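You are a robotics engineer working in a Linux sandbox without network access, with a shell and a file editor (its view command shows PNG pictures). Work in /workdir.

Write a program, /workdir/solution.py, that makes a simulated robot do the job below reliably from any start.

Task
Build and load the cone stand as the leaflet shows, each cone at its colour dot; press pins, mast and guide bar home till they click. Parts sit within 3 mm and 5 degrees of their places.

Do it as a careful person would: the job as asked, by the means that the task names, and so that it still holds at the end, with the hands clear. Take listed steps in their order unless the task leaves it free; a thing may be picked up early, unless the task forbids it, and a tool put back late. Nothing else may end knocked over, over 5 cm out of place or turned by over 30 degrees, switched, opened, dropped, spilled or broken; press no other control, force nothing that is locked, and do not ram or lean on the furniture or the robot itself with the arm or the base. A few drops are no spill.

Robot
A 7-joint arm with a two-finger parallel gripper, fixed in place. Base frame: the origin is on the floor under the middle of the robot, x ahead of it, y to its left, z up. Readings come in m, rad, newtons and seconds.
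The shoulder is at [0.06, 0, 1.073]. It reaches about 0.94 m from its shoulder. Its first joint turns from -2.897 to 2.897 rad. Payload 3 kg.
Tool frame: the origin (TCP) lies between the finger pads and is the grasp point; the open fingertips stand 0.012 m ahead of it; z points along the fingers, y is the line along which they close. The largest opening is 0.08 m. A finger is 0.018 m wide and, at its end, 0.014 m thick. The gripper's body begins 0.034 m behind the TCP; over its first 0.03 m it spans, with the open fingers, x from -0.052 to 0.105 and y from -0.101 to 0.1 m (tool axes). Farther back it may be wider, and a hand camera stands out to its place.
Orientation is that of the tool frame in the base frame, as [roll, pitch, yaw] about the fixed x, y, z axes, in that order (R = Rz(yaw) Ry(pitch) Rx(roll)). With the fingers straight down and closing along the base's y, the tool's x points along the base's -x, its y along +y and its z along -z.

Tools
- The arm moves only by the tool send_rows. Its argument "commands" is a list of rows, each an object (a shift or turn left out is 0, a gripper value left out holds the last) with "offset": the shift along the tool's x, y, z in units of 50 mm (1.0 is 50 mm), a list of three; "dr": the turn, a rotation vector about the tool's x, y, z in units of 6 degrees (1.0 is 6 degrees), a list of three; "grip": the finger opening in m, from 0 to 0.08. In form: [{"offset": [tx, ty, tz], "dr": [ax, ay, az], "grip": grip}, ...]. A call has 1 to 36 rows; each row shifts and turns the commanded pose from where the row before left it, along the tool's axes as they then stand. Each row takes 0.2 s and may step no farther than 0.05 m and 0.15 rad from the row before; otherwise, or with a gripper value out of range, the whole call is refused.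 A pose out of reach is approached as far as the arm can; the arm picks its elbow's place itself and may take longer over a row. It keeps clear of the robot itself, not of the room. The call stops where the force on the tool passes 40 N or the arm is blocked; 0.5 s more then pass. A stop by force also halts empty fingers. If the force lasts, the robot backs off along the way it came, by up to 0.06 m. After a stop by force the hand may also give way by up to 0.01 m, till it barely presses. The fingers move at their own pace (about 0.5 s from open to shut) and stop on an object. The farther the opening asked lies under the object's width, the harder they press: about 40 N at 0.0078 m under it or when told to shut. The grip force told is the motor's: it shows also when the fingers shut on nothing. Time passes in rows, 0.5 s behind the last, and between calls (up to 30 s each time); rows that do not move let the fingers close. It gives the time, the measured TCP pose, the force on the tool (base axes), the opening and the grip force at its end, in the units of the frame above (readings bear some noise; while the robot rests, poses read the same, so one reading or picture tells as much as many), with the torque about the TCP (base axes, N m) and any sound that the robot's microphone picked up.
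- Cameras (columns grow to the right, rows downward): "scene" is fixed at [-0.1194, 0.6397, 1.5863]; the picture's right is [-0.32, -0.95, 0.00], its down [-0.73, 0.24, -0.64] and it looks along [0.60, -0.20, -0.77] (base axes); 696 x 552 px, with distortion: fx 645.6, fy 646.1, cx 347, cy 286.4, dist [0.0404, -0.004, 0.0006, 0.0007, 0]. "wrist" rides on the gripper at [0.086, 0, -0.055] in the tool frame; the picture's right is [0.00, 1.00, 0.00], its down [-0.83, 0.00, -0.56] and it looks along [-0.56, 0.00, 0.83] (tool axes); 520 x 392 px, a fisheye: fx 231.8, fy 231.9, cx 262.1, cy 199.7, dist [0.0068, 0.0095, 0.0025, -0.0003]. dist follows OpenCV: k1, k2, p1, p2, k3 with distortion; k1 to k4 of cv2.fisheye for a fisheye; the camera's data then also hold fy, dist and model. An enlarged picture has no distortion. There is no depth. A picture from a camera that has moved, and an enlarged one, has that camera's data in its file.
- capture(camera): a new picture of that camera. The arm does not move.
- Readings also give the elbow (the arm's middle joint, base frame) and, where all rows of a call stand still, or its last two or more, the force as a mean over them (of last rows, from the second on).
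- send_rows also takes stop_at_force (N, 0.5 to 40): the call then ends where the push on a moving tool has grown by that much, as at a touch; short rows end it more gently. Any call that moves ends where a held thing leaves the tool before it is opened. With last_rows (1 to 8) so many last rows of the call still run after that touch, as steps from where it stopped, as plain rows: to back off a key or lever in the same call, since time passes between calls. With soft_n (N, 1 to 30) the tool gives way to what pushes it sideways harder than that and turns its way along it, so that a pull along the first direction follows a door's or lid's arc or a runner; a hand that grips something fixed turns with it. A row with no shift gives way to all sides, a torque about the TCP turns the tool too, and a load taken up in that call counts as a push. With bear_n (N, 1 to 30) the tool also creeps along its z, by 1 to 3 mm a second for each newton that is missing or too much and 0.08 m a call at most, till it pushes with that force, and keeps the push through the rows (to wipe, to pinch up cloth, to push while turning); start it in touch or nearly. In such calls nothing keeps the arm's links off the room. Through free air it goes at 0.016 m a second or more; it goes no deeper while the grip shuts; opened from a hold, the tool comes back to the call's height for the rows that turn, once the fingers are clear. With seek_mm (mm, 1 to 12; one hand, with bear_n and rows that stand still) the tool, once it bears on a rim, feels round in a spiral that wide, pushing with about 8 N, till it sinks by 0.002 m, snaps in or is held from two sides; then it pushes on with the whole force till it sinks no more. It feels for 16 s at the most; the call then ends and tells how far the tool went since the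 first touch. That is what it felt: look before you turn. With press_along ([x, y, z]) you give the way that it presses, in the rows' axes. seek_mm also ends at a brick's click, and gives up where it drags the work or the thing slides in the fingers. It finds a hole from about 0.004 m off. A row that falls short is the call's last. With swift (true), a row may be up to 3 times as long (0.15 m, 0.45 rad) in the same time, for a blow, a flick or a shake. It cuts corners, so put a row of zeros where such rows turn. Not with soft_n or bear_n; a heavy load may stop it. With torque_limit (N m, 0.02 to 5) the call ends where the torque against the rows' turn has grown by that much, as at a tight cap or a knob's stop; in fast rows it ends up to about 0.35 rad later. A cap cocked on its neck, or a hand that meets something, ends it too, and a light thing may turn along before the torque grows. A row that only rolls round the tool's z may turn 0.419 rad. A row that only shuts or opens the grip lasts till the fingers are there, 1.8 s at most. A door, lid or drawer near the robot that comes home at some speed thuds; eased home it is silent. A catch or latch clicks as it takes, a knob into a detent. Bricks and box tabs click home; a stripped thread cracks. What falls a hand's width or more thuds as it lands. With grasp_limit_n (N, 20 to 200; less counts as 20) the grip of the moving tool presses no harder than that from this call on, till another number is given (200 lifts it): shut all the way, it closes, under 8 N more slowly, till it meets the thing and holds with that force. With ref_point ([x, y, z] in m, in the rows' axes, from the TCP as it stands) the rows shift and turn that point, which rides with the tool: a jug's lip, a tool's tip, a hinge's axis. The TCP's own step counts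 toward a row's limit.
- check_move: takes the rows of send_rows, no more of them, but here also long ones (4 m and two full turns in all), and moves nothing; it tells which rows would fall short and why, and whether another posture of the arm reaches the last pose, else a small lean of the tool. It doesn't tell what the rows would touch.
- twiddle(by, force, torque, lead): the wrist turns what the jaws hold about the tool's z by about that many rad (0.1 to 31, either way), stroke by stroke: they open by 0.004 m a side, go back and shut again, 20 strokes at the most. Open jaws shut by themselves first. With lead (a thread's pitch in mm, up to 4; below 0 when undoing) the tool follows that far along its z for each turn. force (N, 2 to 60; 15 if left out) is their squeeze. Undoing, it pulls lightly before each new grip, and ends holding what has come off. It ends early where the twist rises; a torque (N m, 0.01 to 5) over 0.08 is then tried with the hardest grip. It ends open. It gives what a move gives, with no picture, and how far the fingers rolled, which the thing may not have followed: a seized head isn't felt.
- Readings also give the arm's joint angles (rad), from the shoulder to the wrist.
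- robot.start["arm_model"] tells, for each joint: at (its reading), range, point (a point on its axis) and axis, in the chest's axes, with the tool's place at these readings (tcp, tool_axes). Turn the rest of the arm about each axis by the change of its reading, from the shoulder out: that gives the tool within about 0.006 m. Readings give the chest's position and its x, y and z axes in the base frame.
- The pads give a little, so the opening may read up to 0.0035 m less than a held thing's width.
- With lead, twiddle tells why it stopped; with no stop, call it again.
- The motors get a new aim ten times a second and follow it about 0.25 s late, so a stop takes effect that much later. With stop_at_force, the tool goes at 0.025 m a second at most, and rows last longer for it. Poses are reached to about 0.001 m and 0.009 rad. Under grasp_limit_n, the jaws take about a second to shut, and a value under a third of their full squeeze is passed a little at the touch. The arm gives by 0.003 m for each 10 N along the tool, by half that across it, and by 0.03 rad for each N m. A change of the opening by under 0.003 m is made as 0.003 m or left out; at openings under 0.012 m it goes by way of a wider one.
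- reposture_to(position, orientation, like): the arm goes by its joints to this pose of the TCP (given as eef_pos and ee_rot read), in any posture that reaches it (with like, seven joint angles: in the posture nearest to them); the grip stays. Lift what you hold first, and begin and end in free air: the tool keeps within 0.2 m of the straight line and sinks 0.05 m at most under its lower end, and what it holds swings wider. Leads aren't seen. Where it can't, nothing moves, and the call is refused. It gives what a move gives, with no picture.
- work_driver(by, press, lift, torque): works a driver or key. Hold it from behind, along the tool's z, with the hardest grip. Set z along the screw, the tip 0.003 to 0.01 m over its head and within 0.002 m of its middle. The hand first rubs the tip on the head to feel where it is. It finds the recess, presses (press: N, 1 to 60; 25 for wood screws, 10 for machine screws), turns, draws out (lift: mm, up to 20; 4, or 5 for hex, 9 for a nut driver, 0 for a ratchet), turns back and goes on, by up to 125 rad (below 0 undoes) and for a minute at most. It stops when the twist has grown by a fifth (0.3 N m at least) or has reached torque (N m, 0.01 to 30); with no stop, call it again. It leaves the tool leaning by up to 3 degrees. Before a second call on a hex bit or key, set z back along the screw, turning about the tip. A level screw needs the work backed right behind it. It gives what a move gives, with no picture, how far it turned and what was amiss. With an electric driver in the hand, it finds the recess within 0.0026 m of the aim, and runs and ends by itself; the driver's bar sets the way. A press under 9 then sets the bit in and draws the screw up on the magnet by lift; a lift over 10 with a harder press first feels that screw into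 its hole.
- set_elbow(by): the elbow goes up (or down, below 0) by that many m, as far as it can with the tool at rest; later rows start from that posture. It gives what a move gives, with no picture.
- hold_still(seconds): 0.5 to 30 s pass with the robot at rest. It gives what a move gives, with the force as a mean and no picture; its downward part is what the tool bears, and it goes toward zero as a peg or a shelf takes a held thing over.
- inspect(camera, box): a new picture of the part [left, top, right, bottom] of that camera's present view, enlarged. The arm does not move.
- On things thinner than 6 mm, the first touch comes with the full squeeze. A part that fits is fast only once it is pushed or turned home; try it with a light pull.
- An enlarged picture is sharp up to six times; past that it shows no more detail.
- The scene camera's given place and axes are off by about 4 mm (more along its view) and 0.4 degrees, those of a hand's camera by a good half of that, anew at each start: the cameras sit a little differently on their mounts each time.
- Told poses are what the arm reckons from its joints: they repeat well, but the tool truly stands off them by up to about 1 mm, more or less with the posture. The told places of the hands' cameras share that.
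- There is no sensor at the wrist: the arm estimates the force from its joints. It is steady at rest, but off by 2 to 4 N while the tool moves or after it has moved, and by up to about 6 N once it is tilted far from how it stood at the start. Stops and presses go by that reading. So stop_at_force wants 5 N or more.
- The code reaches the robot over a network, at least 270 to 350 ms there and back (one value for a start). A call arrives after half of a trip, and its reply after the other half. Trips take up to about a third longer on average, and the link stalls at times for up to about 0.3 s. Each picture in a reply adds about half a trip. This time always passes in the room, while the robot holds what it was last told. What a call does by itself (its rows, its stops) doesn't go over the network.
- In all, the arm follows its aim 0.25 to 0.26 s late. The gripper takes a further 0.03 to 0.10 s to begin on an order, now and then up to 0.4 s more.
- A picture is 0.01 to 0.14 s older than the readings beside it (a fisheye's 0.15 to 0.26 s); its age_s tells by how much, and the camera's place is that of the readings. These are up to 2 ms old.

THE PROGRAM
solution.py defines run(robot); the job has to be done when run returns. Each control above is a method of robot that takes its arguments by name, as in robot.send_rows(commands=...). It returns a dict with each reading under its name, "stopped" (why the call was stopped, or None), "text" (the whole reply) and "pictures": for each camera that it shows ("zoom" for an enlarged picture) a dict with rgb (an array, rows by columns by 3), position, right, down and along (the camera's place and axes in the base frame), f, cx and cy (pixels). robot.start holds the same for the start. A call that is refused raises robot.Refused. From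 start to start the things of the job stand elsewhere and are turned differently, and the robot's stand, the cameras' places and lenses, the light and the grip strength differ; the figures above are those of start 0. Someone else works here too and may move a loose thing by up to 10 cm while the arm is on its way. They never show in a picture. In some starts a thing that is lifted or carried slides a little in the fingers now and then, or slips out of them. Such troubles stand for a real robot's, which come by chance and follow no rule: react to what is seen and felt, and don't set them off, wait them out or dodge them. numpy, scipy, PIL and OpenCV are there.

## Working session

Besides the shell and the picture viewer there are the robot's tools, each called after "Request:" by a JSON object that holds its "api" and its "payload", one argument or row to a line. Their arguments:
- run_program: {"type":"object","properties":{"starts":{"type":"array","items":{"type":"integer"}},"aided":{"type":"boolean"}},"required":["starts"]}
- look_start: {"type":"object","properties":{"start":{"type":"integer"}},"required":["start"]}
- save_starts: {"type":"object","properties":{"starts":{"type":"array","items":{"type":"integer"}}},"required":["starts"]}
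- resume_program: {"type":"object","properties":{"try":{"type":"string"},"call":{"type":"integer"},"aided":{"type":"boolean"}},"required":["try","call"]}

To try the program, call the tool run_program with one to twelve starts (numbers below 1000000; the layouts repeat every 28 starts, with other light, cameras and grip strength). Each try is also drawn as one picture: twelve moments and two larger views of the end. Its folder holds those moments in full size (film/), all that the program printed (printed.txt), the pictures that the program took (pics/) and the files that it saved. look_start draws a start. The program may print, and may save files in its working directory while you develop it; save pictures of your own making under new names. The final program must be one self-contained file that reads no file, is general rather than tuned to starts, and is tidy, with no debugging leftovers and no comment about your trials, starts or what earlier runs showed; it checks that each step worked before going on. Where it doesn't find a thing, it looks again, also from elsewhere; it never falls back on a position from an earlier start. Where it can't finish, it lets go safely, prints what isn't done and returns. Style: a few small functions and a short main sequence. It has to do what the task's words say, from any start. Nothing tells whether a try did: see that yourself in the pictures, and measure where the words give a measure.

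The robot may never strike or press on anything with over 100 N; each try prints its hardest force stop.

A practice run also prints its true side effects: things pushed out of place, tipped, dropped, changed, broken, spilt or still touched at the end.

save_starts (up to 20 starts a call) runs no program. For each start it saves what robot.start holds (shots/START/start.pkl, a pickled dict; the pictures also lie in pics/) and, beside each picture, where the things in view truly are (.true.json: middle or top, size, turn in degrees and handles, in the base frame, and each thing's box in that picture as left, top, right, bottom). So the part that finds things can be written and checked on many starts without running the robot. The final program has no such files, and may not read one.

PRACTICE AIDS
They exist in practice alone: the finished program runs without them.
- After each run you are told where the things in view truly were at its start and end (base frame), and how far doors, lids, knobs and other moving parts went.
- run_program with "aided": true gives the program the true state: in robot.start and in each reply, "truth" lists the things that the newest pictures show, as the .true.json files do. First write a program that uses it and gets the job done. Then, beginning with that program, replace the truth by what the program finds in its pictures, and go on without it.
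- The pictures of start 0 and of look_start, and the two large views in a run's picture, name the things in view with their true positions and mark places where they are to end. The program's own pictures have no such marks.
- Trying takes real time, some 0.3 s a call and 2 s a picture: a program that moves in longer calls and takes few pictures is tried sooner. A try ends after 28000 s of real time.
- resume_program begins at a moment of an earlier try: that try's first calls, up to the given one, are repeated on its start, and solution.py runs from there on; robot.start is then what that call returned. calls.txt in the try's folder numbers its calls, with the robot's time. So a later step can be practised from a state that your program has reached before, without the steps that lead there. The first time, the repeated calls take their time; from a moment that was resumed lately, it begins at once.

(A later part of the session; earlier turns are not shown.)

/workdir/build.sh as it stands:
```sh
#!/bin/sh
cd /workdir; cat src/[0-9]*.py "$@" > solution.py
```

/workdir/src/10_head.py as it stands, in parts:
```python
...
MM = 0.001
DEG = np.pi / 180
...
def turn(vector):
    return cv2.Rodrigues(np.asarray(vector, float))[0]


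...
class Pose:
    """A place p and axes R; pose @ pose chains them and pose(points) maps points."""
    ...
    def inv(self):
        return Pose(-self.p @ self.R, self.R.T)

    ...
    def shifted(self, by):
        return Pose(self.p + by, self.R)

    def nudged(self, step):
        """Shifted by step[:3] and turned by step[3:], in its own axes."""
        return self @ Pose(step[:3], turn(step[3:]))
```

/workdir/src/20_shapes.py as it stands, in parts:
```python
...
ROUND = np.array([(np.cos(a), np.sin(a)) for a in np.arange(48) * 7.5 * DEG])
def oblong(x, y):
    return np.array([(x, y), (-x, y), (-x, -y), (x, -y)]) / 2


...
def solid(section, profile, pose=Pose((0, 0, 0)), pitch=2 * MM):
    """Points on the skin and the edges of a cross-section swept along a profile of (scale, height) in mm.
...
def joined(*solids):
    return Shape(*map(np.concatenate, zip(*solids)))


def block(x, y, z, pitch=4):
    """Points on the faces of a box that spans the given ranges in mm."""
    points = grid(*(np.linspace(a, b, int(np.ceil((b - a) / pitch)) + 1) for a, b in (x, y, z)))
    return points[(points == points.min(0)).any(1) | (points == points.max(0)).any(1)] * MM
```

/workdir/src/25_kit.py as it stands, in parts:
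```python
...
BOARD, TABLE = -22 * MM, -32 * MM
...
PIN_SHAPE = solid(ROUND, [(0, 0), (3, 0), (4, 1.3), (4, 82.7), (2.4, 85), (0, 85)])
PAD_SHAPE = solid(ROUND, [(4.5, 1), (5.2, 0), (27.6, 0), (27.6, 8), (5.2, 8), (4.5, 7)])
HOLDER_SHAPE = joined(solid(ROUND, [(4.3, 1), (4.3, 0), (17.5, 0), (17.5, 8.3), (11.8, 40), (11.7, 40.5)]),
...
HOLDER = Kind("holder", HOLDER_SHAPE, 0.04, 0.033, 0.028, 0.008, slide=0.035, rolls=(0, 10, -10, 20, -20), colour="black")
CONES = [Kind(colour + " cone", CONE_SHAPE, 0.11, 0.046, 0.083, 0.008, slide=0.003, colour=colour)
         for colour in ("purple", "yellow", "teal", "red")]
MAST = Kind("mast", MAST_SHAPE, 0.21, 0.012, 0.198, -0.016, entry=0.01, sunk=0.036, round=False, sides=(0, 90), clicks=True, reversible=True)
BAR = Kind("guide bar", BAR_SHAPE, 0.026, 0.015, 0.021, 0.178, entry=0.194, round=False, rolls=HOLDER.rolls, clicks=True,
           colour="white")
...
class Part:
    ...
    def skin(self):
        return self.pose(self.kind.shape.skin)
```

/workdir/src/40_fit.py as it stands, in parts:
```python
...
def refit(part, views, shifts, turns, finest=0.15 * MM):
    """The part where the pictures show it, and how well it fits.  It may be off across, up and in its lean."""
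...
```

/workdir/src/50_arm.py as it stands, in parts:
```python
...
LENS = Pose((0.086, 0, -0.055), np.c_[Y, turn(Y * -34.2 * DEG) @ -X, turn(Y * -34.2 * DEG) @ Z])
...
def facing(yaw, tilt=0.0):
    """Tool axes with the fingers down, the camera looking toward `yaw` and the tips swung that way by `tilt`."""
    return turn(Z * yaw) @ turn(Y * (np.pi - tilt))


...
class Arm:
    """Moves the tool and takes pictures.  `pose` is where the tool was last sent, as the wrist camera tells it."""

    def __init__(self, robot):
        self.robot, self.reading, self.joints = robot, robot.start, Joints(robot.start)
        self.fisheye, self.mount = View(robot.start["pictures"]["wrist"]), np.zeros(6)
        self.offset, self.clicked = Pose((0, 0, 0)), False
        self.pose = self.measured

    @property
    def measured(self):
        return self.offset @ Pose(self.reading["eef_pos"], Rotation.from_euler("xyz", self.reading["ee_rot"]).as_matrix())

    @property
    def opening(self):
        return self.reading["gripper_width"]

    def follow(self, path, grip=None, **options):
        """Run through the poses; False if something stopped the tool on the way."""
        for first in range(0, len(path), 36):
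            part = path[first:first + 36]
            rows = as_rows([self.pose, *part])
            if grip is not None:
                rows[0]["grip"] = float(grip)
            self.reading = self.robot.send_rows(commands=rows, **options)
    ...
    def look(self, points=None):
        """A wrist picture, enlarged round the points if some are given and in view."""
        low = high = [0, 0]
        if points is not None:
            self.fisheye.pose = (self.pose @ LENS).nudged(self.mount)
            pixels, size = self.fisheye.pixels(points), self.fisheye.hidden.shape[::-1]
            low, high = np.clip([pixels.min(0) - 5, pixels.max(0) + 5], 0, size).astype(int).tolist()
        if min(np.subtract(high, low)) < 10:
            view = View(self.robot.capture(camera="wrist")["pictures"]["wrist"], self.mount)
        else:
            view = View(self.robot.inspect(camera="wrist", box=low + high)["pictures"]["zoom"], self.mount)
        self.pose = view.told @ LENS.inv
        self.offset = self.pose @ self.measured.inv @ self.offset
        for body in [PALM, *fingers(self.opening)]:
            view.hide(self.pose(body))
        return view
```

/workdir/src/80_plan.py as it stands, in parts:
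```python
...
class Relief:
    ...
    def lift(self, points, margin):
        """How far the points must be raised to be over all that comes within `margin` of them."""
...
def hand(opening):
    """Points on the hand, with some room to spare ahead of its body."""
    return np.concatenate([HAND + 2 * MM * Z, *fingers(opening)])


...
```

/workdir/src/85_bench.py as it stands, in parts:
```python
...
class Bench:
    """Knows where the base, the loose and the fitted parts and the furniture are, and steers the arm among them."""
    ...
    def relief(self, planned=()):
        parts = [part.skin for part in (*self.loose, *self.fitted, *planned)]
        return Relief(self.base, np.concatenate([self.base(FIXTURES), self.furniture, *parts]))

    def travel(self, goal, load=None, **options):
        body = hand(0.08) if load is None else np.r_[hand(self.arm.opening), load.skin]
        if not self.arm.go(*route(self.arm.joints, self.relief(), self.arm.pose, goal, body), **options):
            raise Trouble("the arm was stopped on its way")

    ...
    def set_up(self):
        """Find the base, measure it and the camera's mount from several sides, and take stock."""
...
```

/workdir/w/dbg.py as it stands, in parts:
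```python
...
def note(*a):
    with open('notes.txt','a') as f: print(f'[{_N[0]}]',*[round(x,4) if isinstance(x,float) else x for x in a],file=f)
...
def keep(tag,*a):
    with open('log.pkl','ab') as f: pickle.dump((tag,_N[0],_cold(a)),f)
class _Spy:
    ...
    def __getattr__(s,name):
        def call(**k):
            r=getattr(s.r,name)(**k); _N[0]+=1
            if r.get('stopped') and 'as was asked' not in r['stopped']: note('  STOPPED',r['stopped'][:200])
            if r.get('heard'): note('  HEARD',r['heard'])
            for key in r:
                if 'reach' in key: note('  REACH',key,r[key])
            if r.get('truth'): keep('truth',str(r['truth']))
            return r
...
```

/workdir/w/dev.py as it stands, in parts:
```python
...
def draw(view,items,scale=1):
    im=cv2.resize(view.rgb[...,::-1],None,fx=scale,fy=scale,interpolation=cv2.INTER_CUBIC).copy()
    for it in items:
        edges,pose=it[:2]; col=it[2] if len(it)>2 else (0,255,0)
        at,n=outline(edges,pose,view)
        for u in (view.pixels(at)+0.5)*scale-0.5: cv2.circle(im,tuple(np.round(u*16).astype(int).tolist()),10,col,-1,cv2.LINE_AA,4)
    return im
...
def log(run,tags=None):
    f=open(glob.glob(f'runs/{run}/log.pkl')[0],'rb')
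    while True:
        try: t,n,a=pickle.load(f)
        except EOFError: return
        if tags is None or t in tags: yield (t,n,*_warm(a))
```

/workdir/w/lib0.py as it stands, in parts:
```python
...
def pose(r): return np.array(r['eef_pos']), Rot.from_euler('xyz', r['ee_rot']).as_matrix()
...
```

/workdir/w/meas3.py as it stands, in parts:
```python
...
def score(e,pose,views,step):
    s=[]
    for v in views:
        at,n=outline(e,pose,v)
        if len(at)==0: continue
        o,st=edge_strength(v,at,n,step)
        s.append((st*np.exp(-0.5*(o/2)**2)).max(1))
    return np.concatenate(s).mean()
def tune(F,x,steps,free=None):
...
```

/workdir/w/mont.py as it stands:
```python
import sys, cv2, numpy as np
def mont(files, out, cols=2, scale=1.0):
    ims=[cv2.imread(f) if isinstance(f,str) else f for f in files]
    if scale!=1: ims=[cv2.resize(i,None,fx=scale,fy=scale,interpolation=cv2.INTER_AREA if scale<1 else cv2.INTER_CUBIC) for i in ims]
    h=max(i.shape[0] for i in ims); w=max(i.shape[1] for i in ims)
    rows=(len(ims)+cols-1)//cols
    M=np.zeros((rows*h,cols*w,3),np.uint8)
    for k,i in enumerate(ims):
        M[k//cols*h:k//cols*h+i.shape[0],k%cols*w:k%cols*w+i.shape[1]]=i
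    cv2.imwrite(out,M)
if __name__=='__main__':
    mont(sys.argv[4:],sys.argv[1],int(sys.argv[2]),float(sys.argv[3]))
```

View /workdir/w/a.png

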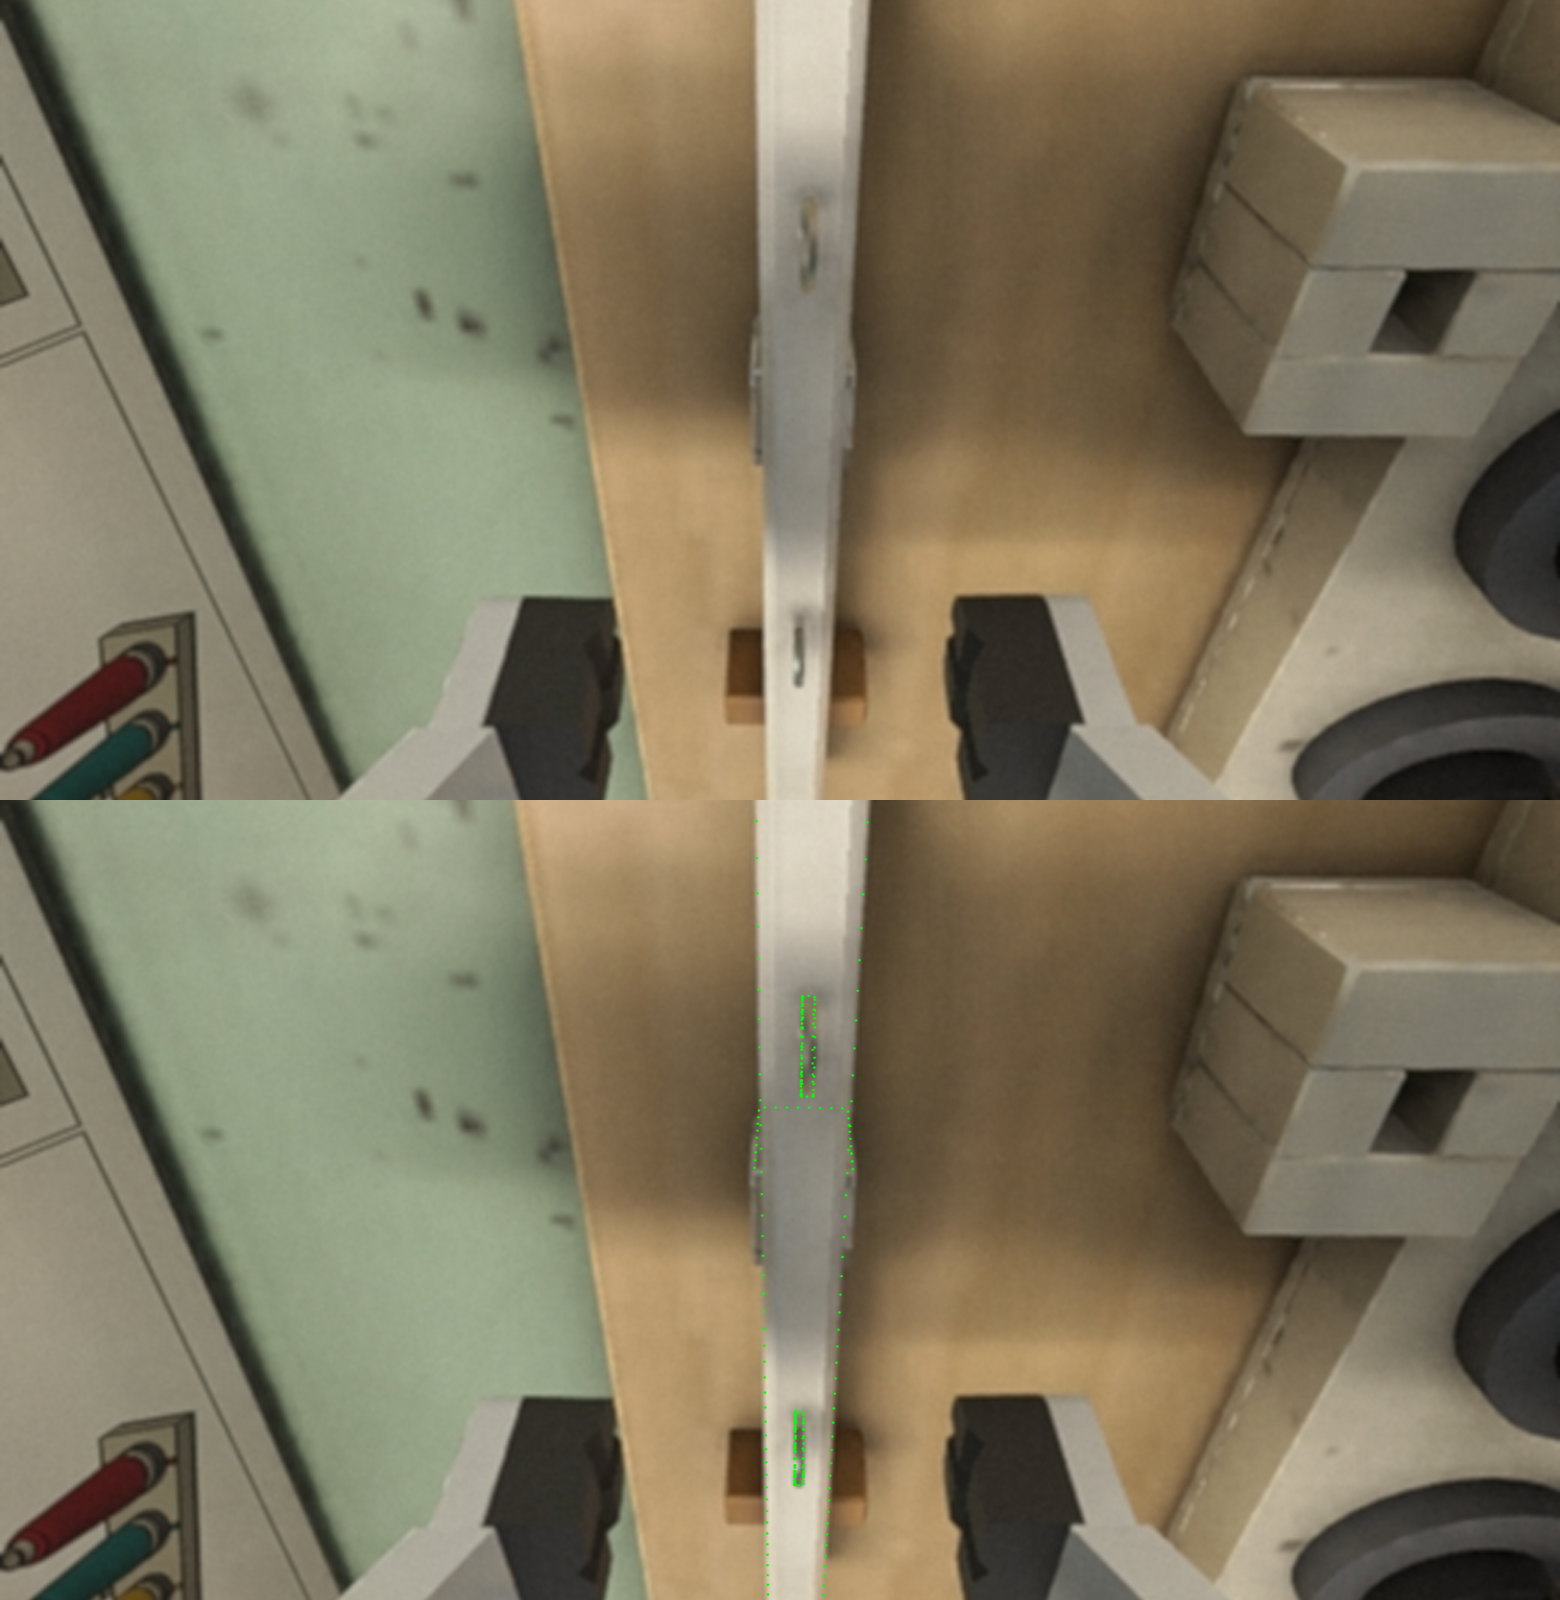

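```bash
cd /workdir && python - <<'E'
import re
def sub(f,a,b):
    s=open(f).read(); assert a in s,(f,a); open(f,'w').write(s.replace(a,b))
sub('src/50_arm.py','''    @property
    def measured(self):
        return self.offset @ Pose(self.reading["eef_pos"], Rotation.from_euler("xyz", self.reading["ee_rot"]).as_matrix())
''','''    @property
    def reckoned(self):
        return Pose(self.reading["eef_pos"], Rotation.from_euler("xyz", self.reading["ee_rot"]).as_matrix())

    @property
    def measured(self):
        return self.offset @ self.reckoned
''')
sub('src/50_arm.py','self.pose @ self.measured.inv @ self.offset','self.pose @ self.reckoned.inv')
sub('src/25_kit.py','[(4.5, 1), (5.2, 0), (27.6, 0), (27.6, 8), (5.2, 8), (4.5, 7)]','[(4.5, 1), (5.5, 0), (28, 0), (28, 8), (5.5, 8), (4.5, 7)]')
sub('w/dbg.py',"            if r.get('truth')","            if 'joint angles' in r: keep('q',name,list(r['joint angles']),list(r['eef_pos']),list(r['ee_rot']),r['gripper_width'],r['gripper_force'],r['time_s'])\n            if r.get('truth')")
E
cat > w/e6.py <<'E'

def run(robot):
    b=Bench(robot); b.set_up(); arm=b.arm
    def ring(tag,pts,yaws,dist=0.17,tilt=0,hmin=0.1):
        c=pts.mean(0)
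        for yaw in yaws:
            R=b.base.R@facing(yaw*DEG,tilt*DEG)
            goal=Pose(c,R)@Pose((0.01,0,-0.03)); 
            goal=Pose(c-R@(LENS.p+LENS.axis*dist),R)
            goal=goal.shifted(Z*max(0,b.relief().lift(goal(hand(0.08)),12*MM)+0.01))
            try: b.travel(goal,grip=0.08)
            except Trouble as t: note(tag,yaw,t); continue
            yield goal
    bar=[p for p in b.loose if p.kind is BAR][0]
    for g in ring('bar',bar.skin,(20,60,90,120,170,215)):
        keep('barsock',[arm.look(bar.pose(block((-15,15),(-10,10),(0,30))))],bar)
        for x in (-117,-39,39,117): keep('barring',[arm.look(bar.pose(block((x-16,x+16),(-8,8),(18,40))))],bar,x)
    for part in [[p for p in b.loose if p.kind is HOLDER][0],[p for p in b.loose if p.kind is CONES[1]][0]]:
        for g in ring(part.kind.name,part.skin,(20,70,120,170,220)): keep(part.kind.name,[arm.look(part.skin)],part)
    mast=[p for p in b.loose if p.kind is MAST][0]
    for g in ring('mast',mast.skin[mast.skin[:,2]>0.93],(20,70,120,170,220)): keep('masttop',[arm.look(mast.skin[mast.skin[:,2]>0.935])],mast)
    keep('base',b.base)
E
./build.sh w/e6.py w/dbg.py; python -c "
import pickle
s=pickle.load(open('shots/0/start.pkl','rb')); print(list(s))"
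```

```text
['stopped', 'text', 'time_s', 'eef_pos', 'ee_rot', 'ft_force', 'torque', 'gripper_width', 'gripper_force', 'joint angles', 'elbow', 'chest position', 'chest axes', 'pictures', 'arm_model']
```

Request:
{"api": "run_program", "payload": {
  "starts": [28],
  "aided": true
}}

```text
start 28: the program ran to its end; ended at 143 s after 83 calls; force stops 0; side effects: none; picture: runs/013_start28/film.png
truly, at the start (base frame, m): felt pad middle [0.739, 0.414, 0.76], turned -45.0 degrees; cone holder middle [0.623, 0.316, 0.769], turned -141.0 degrees; overlock cone middle [0.234, 0.712, 0.804], turned -45.0 degrees; felt pad middle [0.804, 0.349, 0.76], turned -45.0 degrees; cone holder middle [0.537, 0.318, 0.769], turned 0.0 degrees; overlock cone middle [0.365, 0.667, 0.804], turned -132.0 degrees; felt pad middle [0.675, 0.35, 0.76], turned -45.0 degrees; cone holder middle [0.634, 0.25, 0.769], turned -162.0 degrees; overlock cone middle [0.236, 0.584, 0.804], turned 112.0 degrees; felt pad middle [0.74, 0.285, 0.76], turned -45.0 degrees; cone holder middle [0.46, 0.341, 0.769], turned -146.0 degrees; overlock cone middle [0.3, 0.774, 0.804], turned -45.0 degrees; spool pin middle [0.315, 0.513, 0.791], turned -45.0 degrees; spool pin middle [0.35, 0.477, 0.791], turned -45.0 degrees; spool pin middle [0.385, 0.442, 0.791], turned -45.0 degrees; spool pin middle [0.421, 0.407, 0.791], turned -45.0 degrees
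truly, at the end (base frame, m): felt pad middle [0.739, 0.414, 0.76], turned -45.0 degrees; cone holder middle [0.623, 0.316, 0.769], turned -141.0 degrees; overlock cone middle [0.234, 0.712, 0.804], turned -45.0 degrees; felt pad middle [0.804, 0.349, 0.76], turned -45.0 degrees; cone holder middle [0.537, 0.318, 0.769], turned 0.0 degrees; overlock cone middle [0.365, 0.667, 0.804], turned -132.0 degrees; felt pad middle [0.675, 0.35, 0.76], turned -45.0 degrees; cone holder middle [0.634, 0.25, 0.769], turned -162.0 degrees; overlock cone middle [0.236, 0.584, 0.804], turned 112.0 degrees; felt pad middle [0.74, 0.285, 0.76], turned -45.0 degrees; cone holder middle [0.46, 0.341, 0.769], turned -146.0 degrees; overlock cone middle [0.3, 0.774, 0.804], turned -45.0 degrees; spool pin middle [0.315, 0.513, 0.791], turned -45.0 degrees; spool pin middle [0.35, 0.477, 0.791], turned -45.0 degrees; spool pin middle [0.385, 0.442, 0.791], turned -45.0 degrees; spool pin middle [0.421, 0.407, 0.791], turned -45.0 degrees
```

```bash
cd /workdir && cat runs/013_start28/notes.txt | cut -c1-200; cat > w/m11.py <<'E'
exec(open('w/dev.py').read())
S=list(log('013_start28',['barsock'])); Rg=list(log('013_start28',['barring']))
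bar=S[0][3]
ims=[draw(e[2][0],[]) for e in S]+[draw(e[2][0],[]) for e in Rg if e[4]==-117][:3]+[draw(e[2][0],[]) for e in Rg if e[4]==39][:3]
mont(ims,'w/a.png',4,.8)
for e in log('013_start28',['q']): print(e[1],np.round(e[3],2),end=' ') if e[1]%3==0 else 0
E
python w/m11.py
```

```text
[18] base [480.7 487.1 771.3] 6 0.2865
[18] stock pin(16,-102,-22|0) pin(-34,-102,-22|0) pin(-84,-102,-22|0) pin(-134,-101,-22|1) fel(327,38,-16|0) fel(236,129,-16|0) fel(236,39,-16|1) fel(328,128,-16|0) hol(89,-120,-22|0) hol(160,-81,-22|
[83] mast 220 the arm has no clear way there
57 [ 0.83  0.28 -0.11  2.35  0.07  0.51  0.22] 63 [ 0.49  0.32  0.19  2.29 -0.13  0.54 -2.27] 69 [ 1.1   0.75  0.04  1.45 -0.03  0.94 -0.15] 75 [ 0.74  0.9  -0.22  0.82  0.18  1.44  1.01] 78 [ 0.68  0.85 -0.09  0.89  0.07  1.41  0.18] 
```

View /workdir/w/a.png

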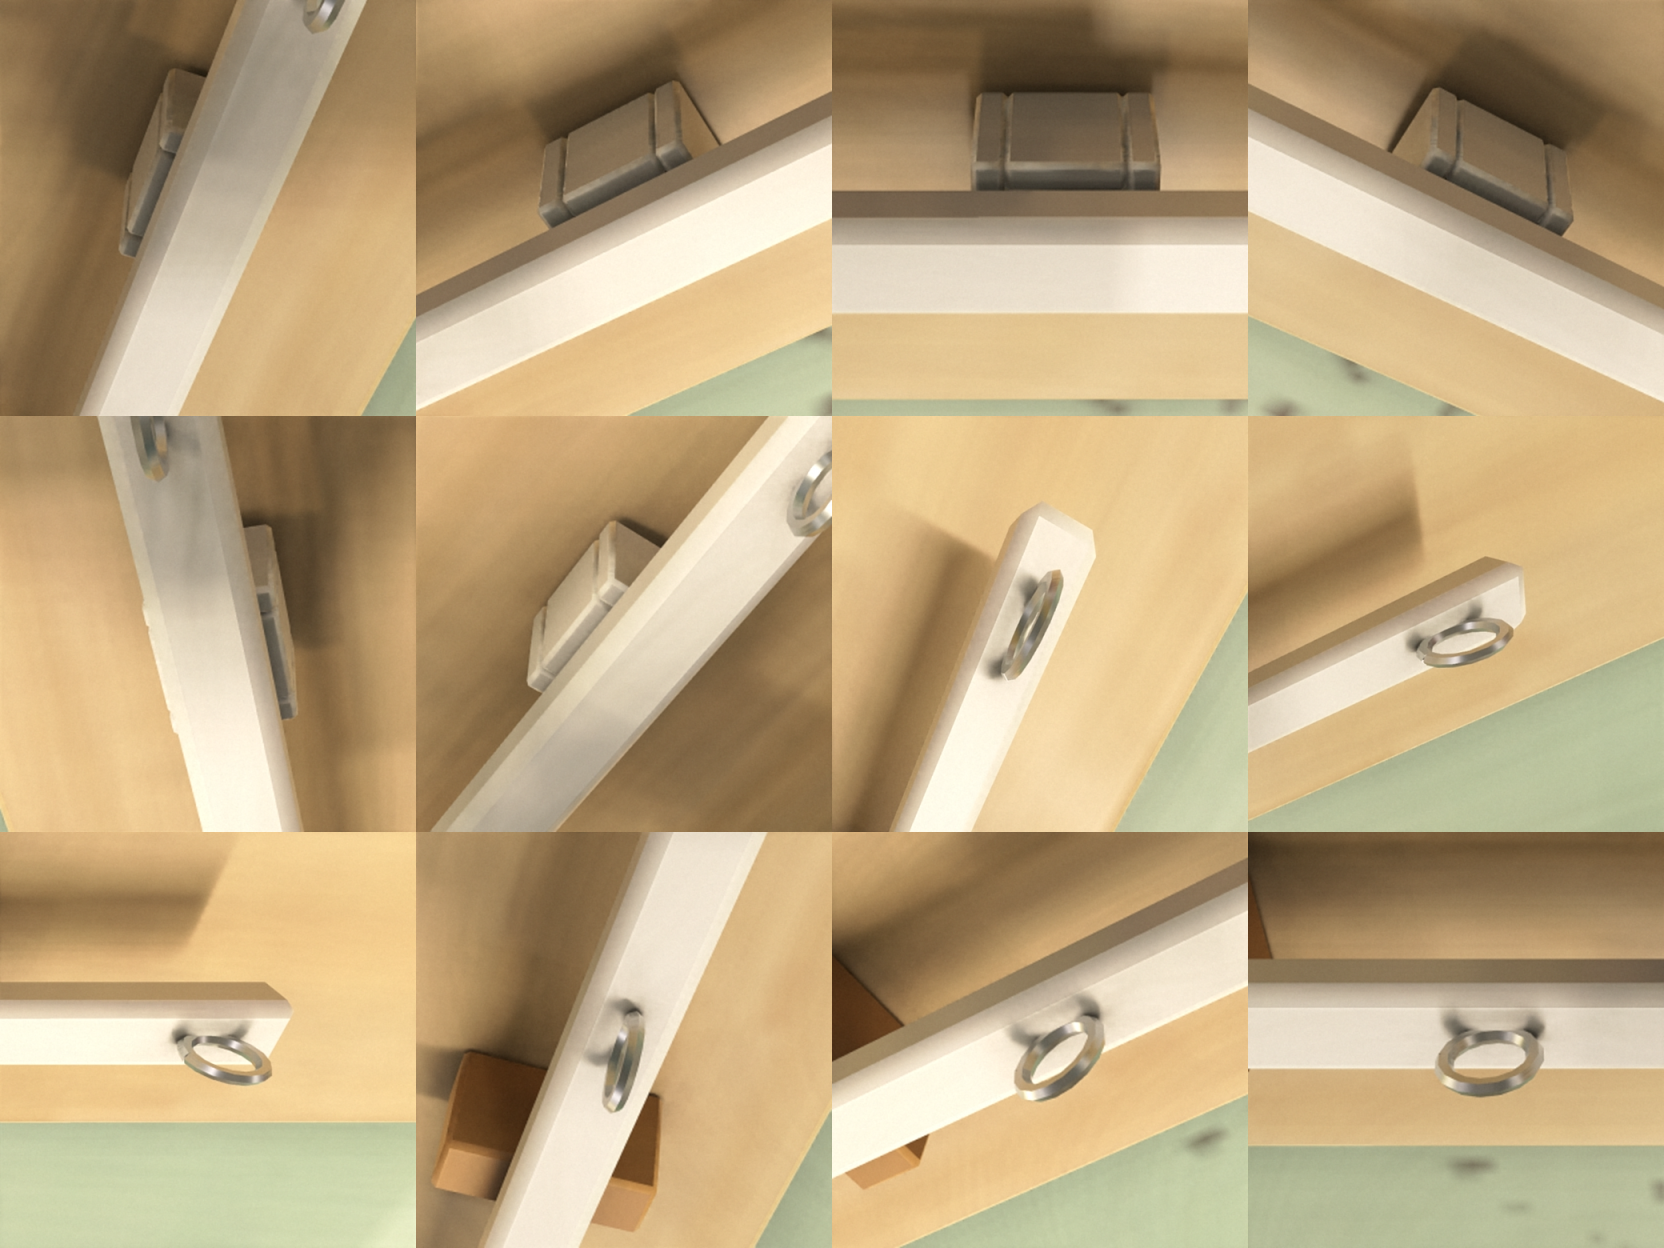

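```bash
cd /workdir && cat > w/m12.py <<'E'
__name__='x'; exec(open('w/meas3.py').read())
S=list(log('013_start28',['barsock'])); Rg=list(log('013_start28',['barring']))
base=next(log('013_start28',['base']))[2]
vs=[e[2][0] for e in S]; vr=[e[2][0] for e in Rg]
def octa(w,h,c): return np.array([(w,h-c),(w-c,h),(c-w,h),(-w,h-c),(-w,c-h),(c-w,-h),(w-c,-h),(w,c-h)])
rod=lambda a:solid(octa(a[1],a[2],a[4]),[(0,-a[0]),(.65,-a[0]),(1,2-a[0]),(1,a[0]-2),(.65,a[0]),(0,a[0])],Pose((0,0,a[3]*MM),np.c_[Y,Z,X]),pitch=3*MM)
P=lambda x:base@Pose((x[-3]*MM,x[-2]*MM,BOARD),turn(Z*x[-1]*.005))
R=[]
for x0 in ([129,6,4,22,2,-30,135,0],[129,6,5,21,2,-30,135,0],[129,6,4,21,2,-30,135.5,0]):
    x,b=tune(lambda x,s:score(rod(x),P(x),vs+vr[::3],s),x0,(.4,.2,.1)); print('rod',x,b); R.append((b,x))
x=max(R,key=lambda r:r[0])[1]
sock=lambda a:solid(oblong(a[0],a[1]),[(0,a[3]),(1,a[3]),(1,a[2]),(0,a[2])])
Q=lambda a:P(x).nudged([a[-2]*MM,a[-1]*MM,0,0,0,0])
a,b=tune(lambda a,s:score(sock(a),Q(a),vs,s),[19.6,15.6,17,0,0,0],(.4,.2,.1)); print('sock',a,b)
def rings(r):
    pr=[(r[0]-r[1],0),(r[0],-r[1]),(r[0]+r[1],0),(r[0],r[1])]
    return joined(*(solid(ROUND[::3],pr+pr[:3],Pose((k*r[3]*MM,0,r[2]*MM),np.c_[Z,X,Y])) for k in(-3,-1,1,3)))
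r,b=tune(lambda r,s:score(rings(r),Q(r),vr,s),[5,.9,31.5,39,0,0],(.4,.2,.1,.05)); print('rings',r,b)
mont([draw(v,[(rod(x),P(x)),(sock(a),Q(a),(0,0,255)),(rings(r),Q(r),(255,0,0))],1) for v in vs[:4]+vr[4:8]],'w/a.png',4,.9)
E
python w/m12.py
```

```text
rod [130.2   6.5   3.8  21.6   1.4 -30.3 135.1   0. ] 0.38966691382511986
rod [130.3   6.4   3.7  21.5   1.3 -30.3 135.1   0.1] 0.4020182854200731
rod [129.7   6.4   3.7  21.5   1.3 -29.5 135.1   0.1] 0.40201177843434316
sock [19.6 14.7 18.   1.3 -0.2 -0.9] 0.28864351223397117
rings [ 5.   -0.05 32.1  38.95 -0.15  0.  ] 0.2775191427107505
```

View /workdir/w/a.png

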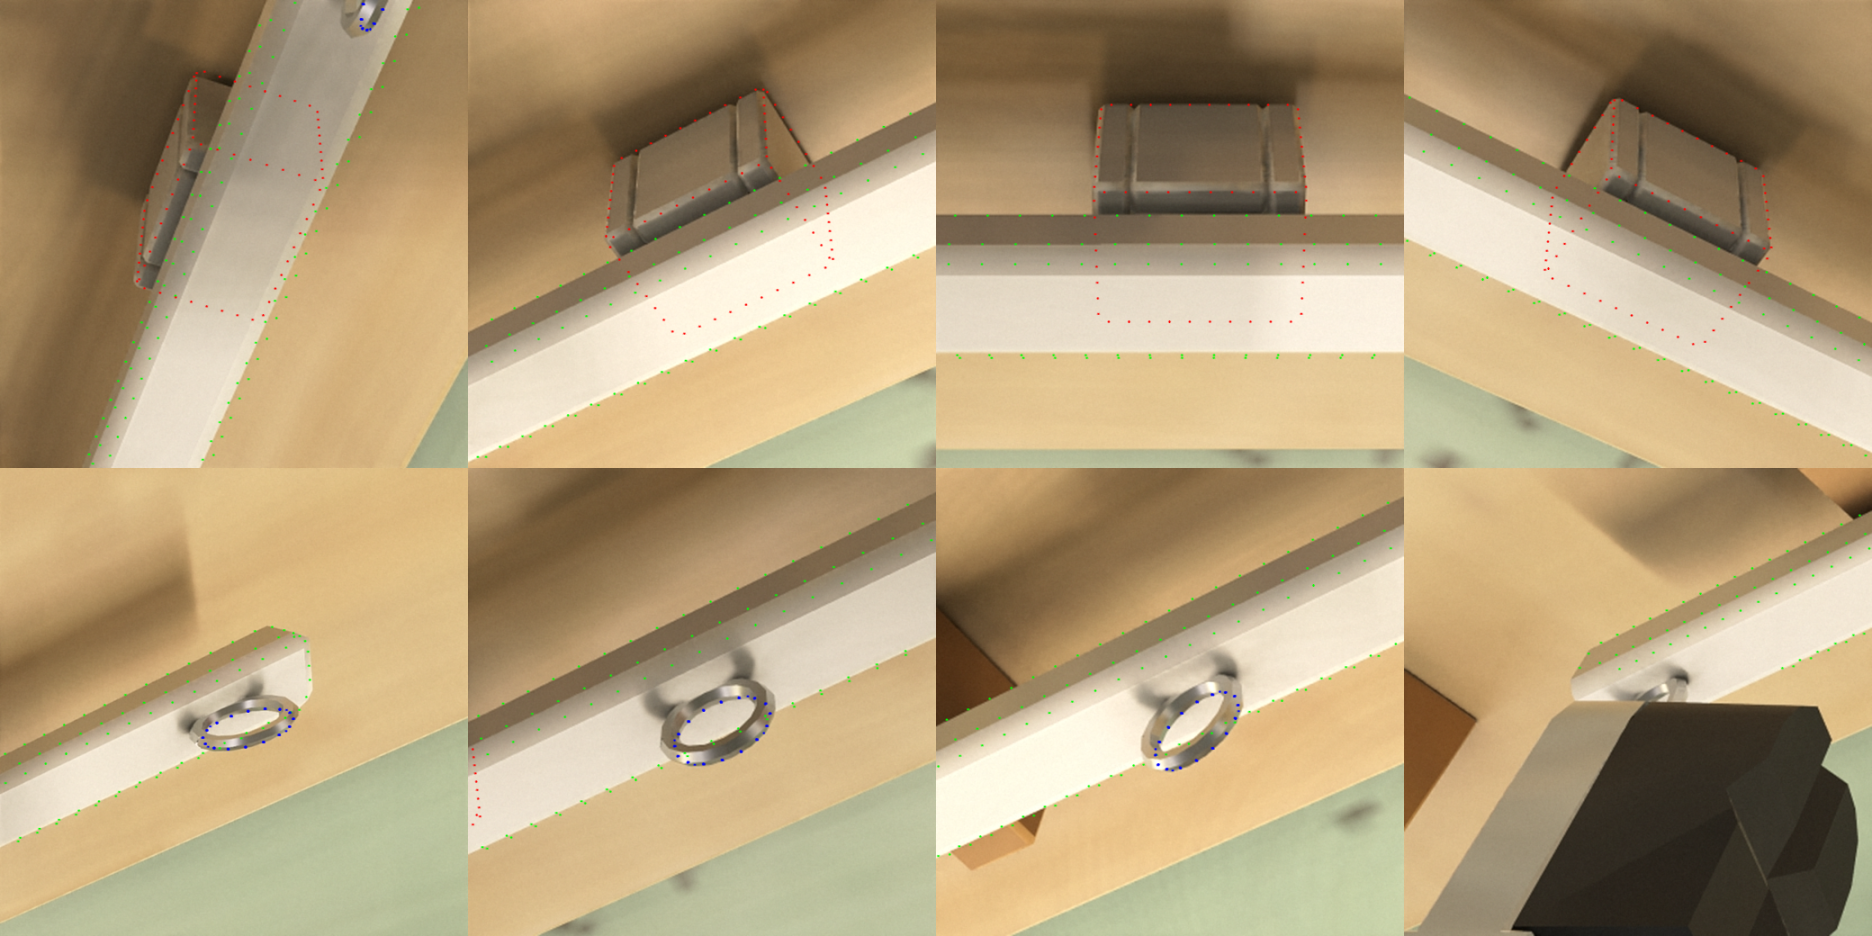

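```bash
cd /workdir && python - <<'E'
s=open('w/m12.py').read()
s=s.replace("([129,6,4,22,2,-30,135,0],[129,6,5,21,2,-30,135,0],[129,6,4,21,2,-30,135.5,0])","([130,6,5,21,2.5,-30,135,0],[130,6,5,21.5,2.5,-30,135,0],[130,6,5,20.5,2.5,-30,135,0])").replace("vs+vr[::3],s),x0,(.4,.2,.1)","vs+vr[::3],s),x0,(.2,.1)")
s=s.replace("[19.6,15.6,17,0,0,0],(.4,.2,.1))","[19.6,15.6,16,0,0,0],(.2,.1),[0,1,2,4])")
s=s.replace("[5,.9,31.5,39,0,0],(.4,.2,.1,.05))","[5.4,.85,31.5,39,0,0],(.2,.1,.05),[0,2,3,4,5])")
open('w/m12.py','w').write(s)
E
python w/m12.py
```

```text
rod [130.3   6.5   4.5  21.9   2.  -29.9 135.    0.2] 0.389765737030477
rod [130.3   6.5   4.5  21.9   2.  -29.9 135.    0.2] 0.389765737030477
rod [131.1   6.    4.6  21.8   1.9 -30.6 134.5   0.1] 0.4056796094000182
sock [19.2 14.7 17.5  0.   0.   0. ] 0.24308158559328347
rings [ 5.1   0.85 31.9  38.85  0.4  -0.3 ] 0.24320134769362778
```

View /workdir/w/a.png

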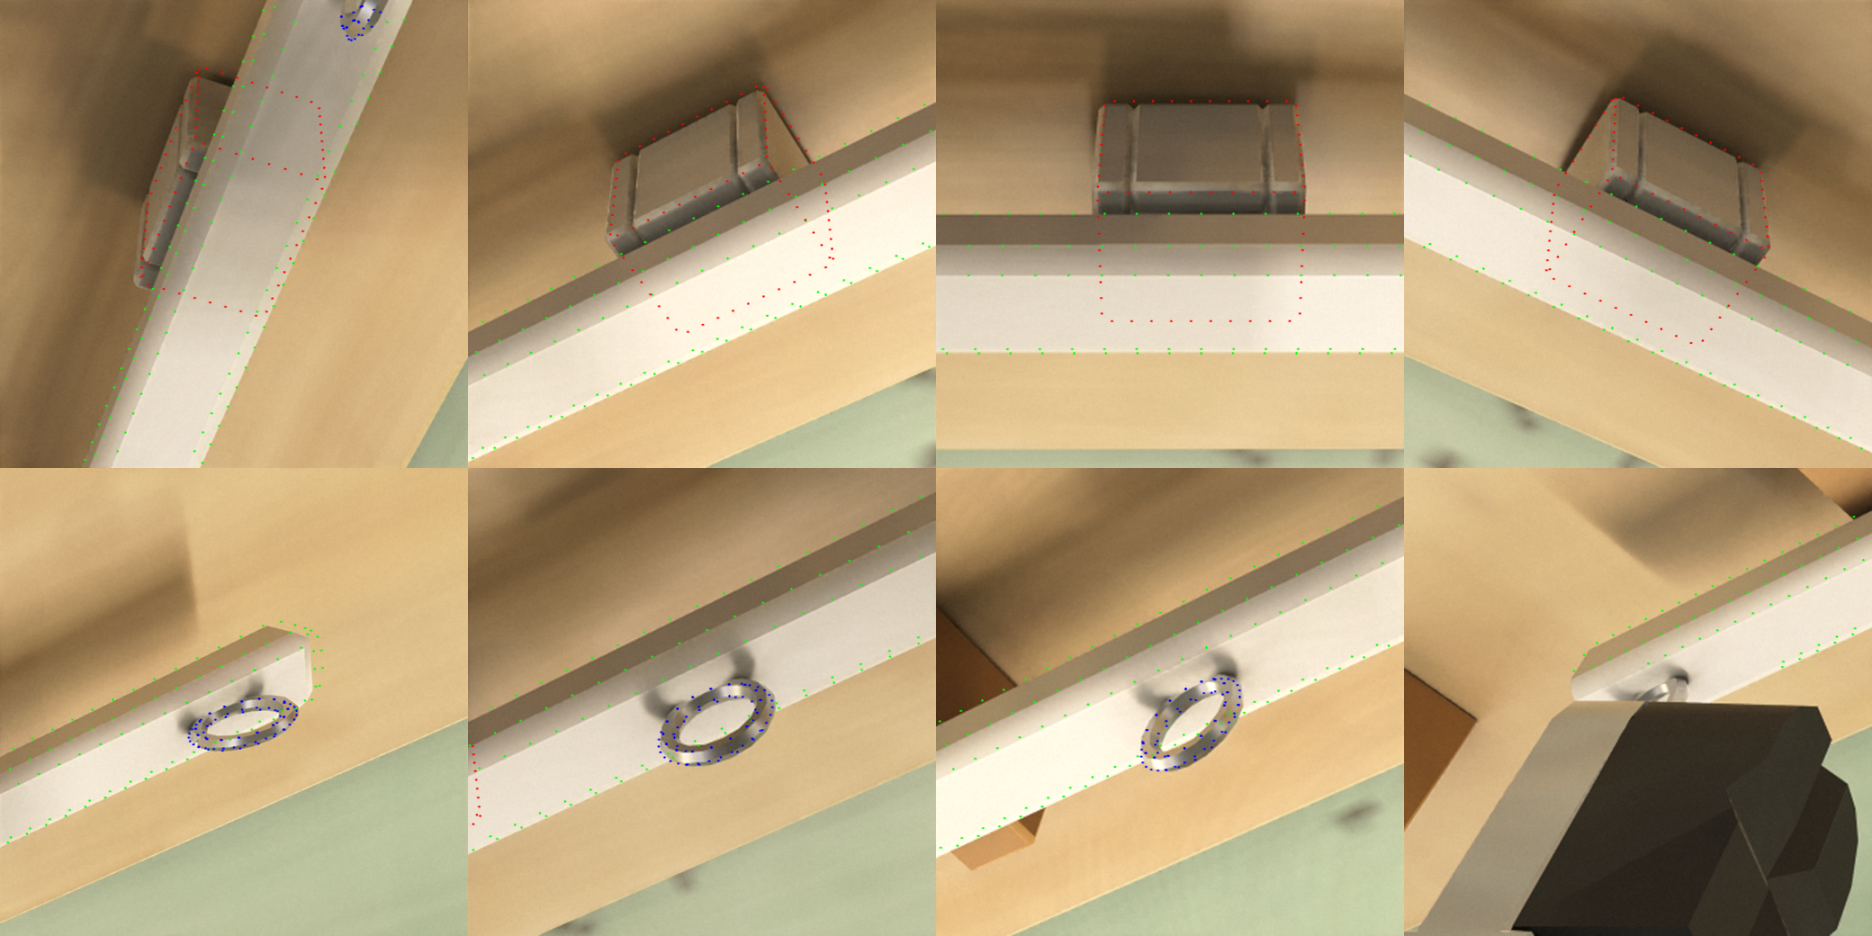

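```bash
cd /workdir && cat > w/m13.py <<'E'
__name__='x'; exec(open('w/meas3.py').read())
base=next(log('013_start28',['base']))[2]
ims=[]
E=list(log('013_start28',['holder'])); vs=[e[2][0] for e in E]; c=base.inv(E[0][3].pose.p)*1e3
h=lambda a:joined(solid(ROUND,[(0,0),(a[0],0),(a[0],a[1]),(a[2],a[3]),(a[2]-.1,a[3]+.5)]),solid(ROUND,[(a[4],a[3]-1),(a[4],a[3]),(a[5],a[3]),(a[5],a[3]-1)]))
P=lambda x:base@Pose((x[-2]*MM,x[-1]*MM,BOARD))
x,s=tune(lambda x,s:score(h(x),P(x),vs,s),[17.5,6,12.5,40,10.5,4.5,c[0],c[1]],(.4,.2,.1)); print('hol',x,s)
ims+=[draw(v,[(h(x),P(x))]) for v in vs[:4]]
E=list(log('013_start28',['yellow cone'])); vs=[e[2][0] for e in E]; c=base.inv(E[0][3].pose.p)*1e3
k=lambda a:solid(ROUND,[(0,0),(a[0],0),(a[0],a[1]),(a[2],a[3]),(a[4],a[5]),(a[6],a[7]),(a[8],a[9]),(a[10],a[9]),(a[10],100)])
x,s=tune(lambda x,s:score(k(x),P(x),vs,s),[26.5,6,27.6,16.7,21.3,92,12.5,102,11.4,110.5,8.3,c[0],c[1]],(.4,.2,.1)); print('cone',x,s)
ims+=[draw(v,[(k(x),P(x))]) for v in vs[:4]]
E=list(log('013_start28',['masttop'])); vs=[e[2][0] for e in E]
p,q=refit(E[0][3],vs,(1,1),(.5,1)); print(base.inv(p.pose.p)*1e3,p.pose.axis,q)
ims+=[draw(v,[(MAST.shape,p.pose)]) for v in vs[:4]]
mont(ims,'w/a.png',4,.9)
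E
python w/m13.py
```

```text
hol [  18.        7.2      12.4      39.9      10.5       4.4      88.8954 -119.8862] 0.6838499336513737
cone [  27.        1.9      27.6      16.8      21.3      91.1      16.      101.8      11.5     109.9       8.4    -208.2199   44.2971] 0.5572122146785224
[166.058  129.2383 -21.9798] [-0.005   0.0031  1.    ] 0.5491912798338612
```

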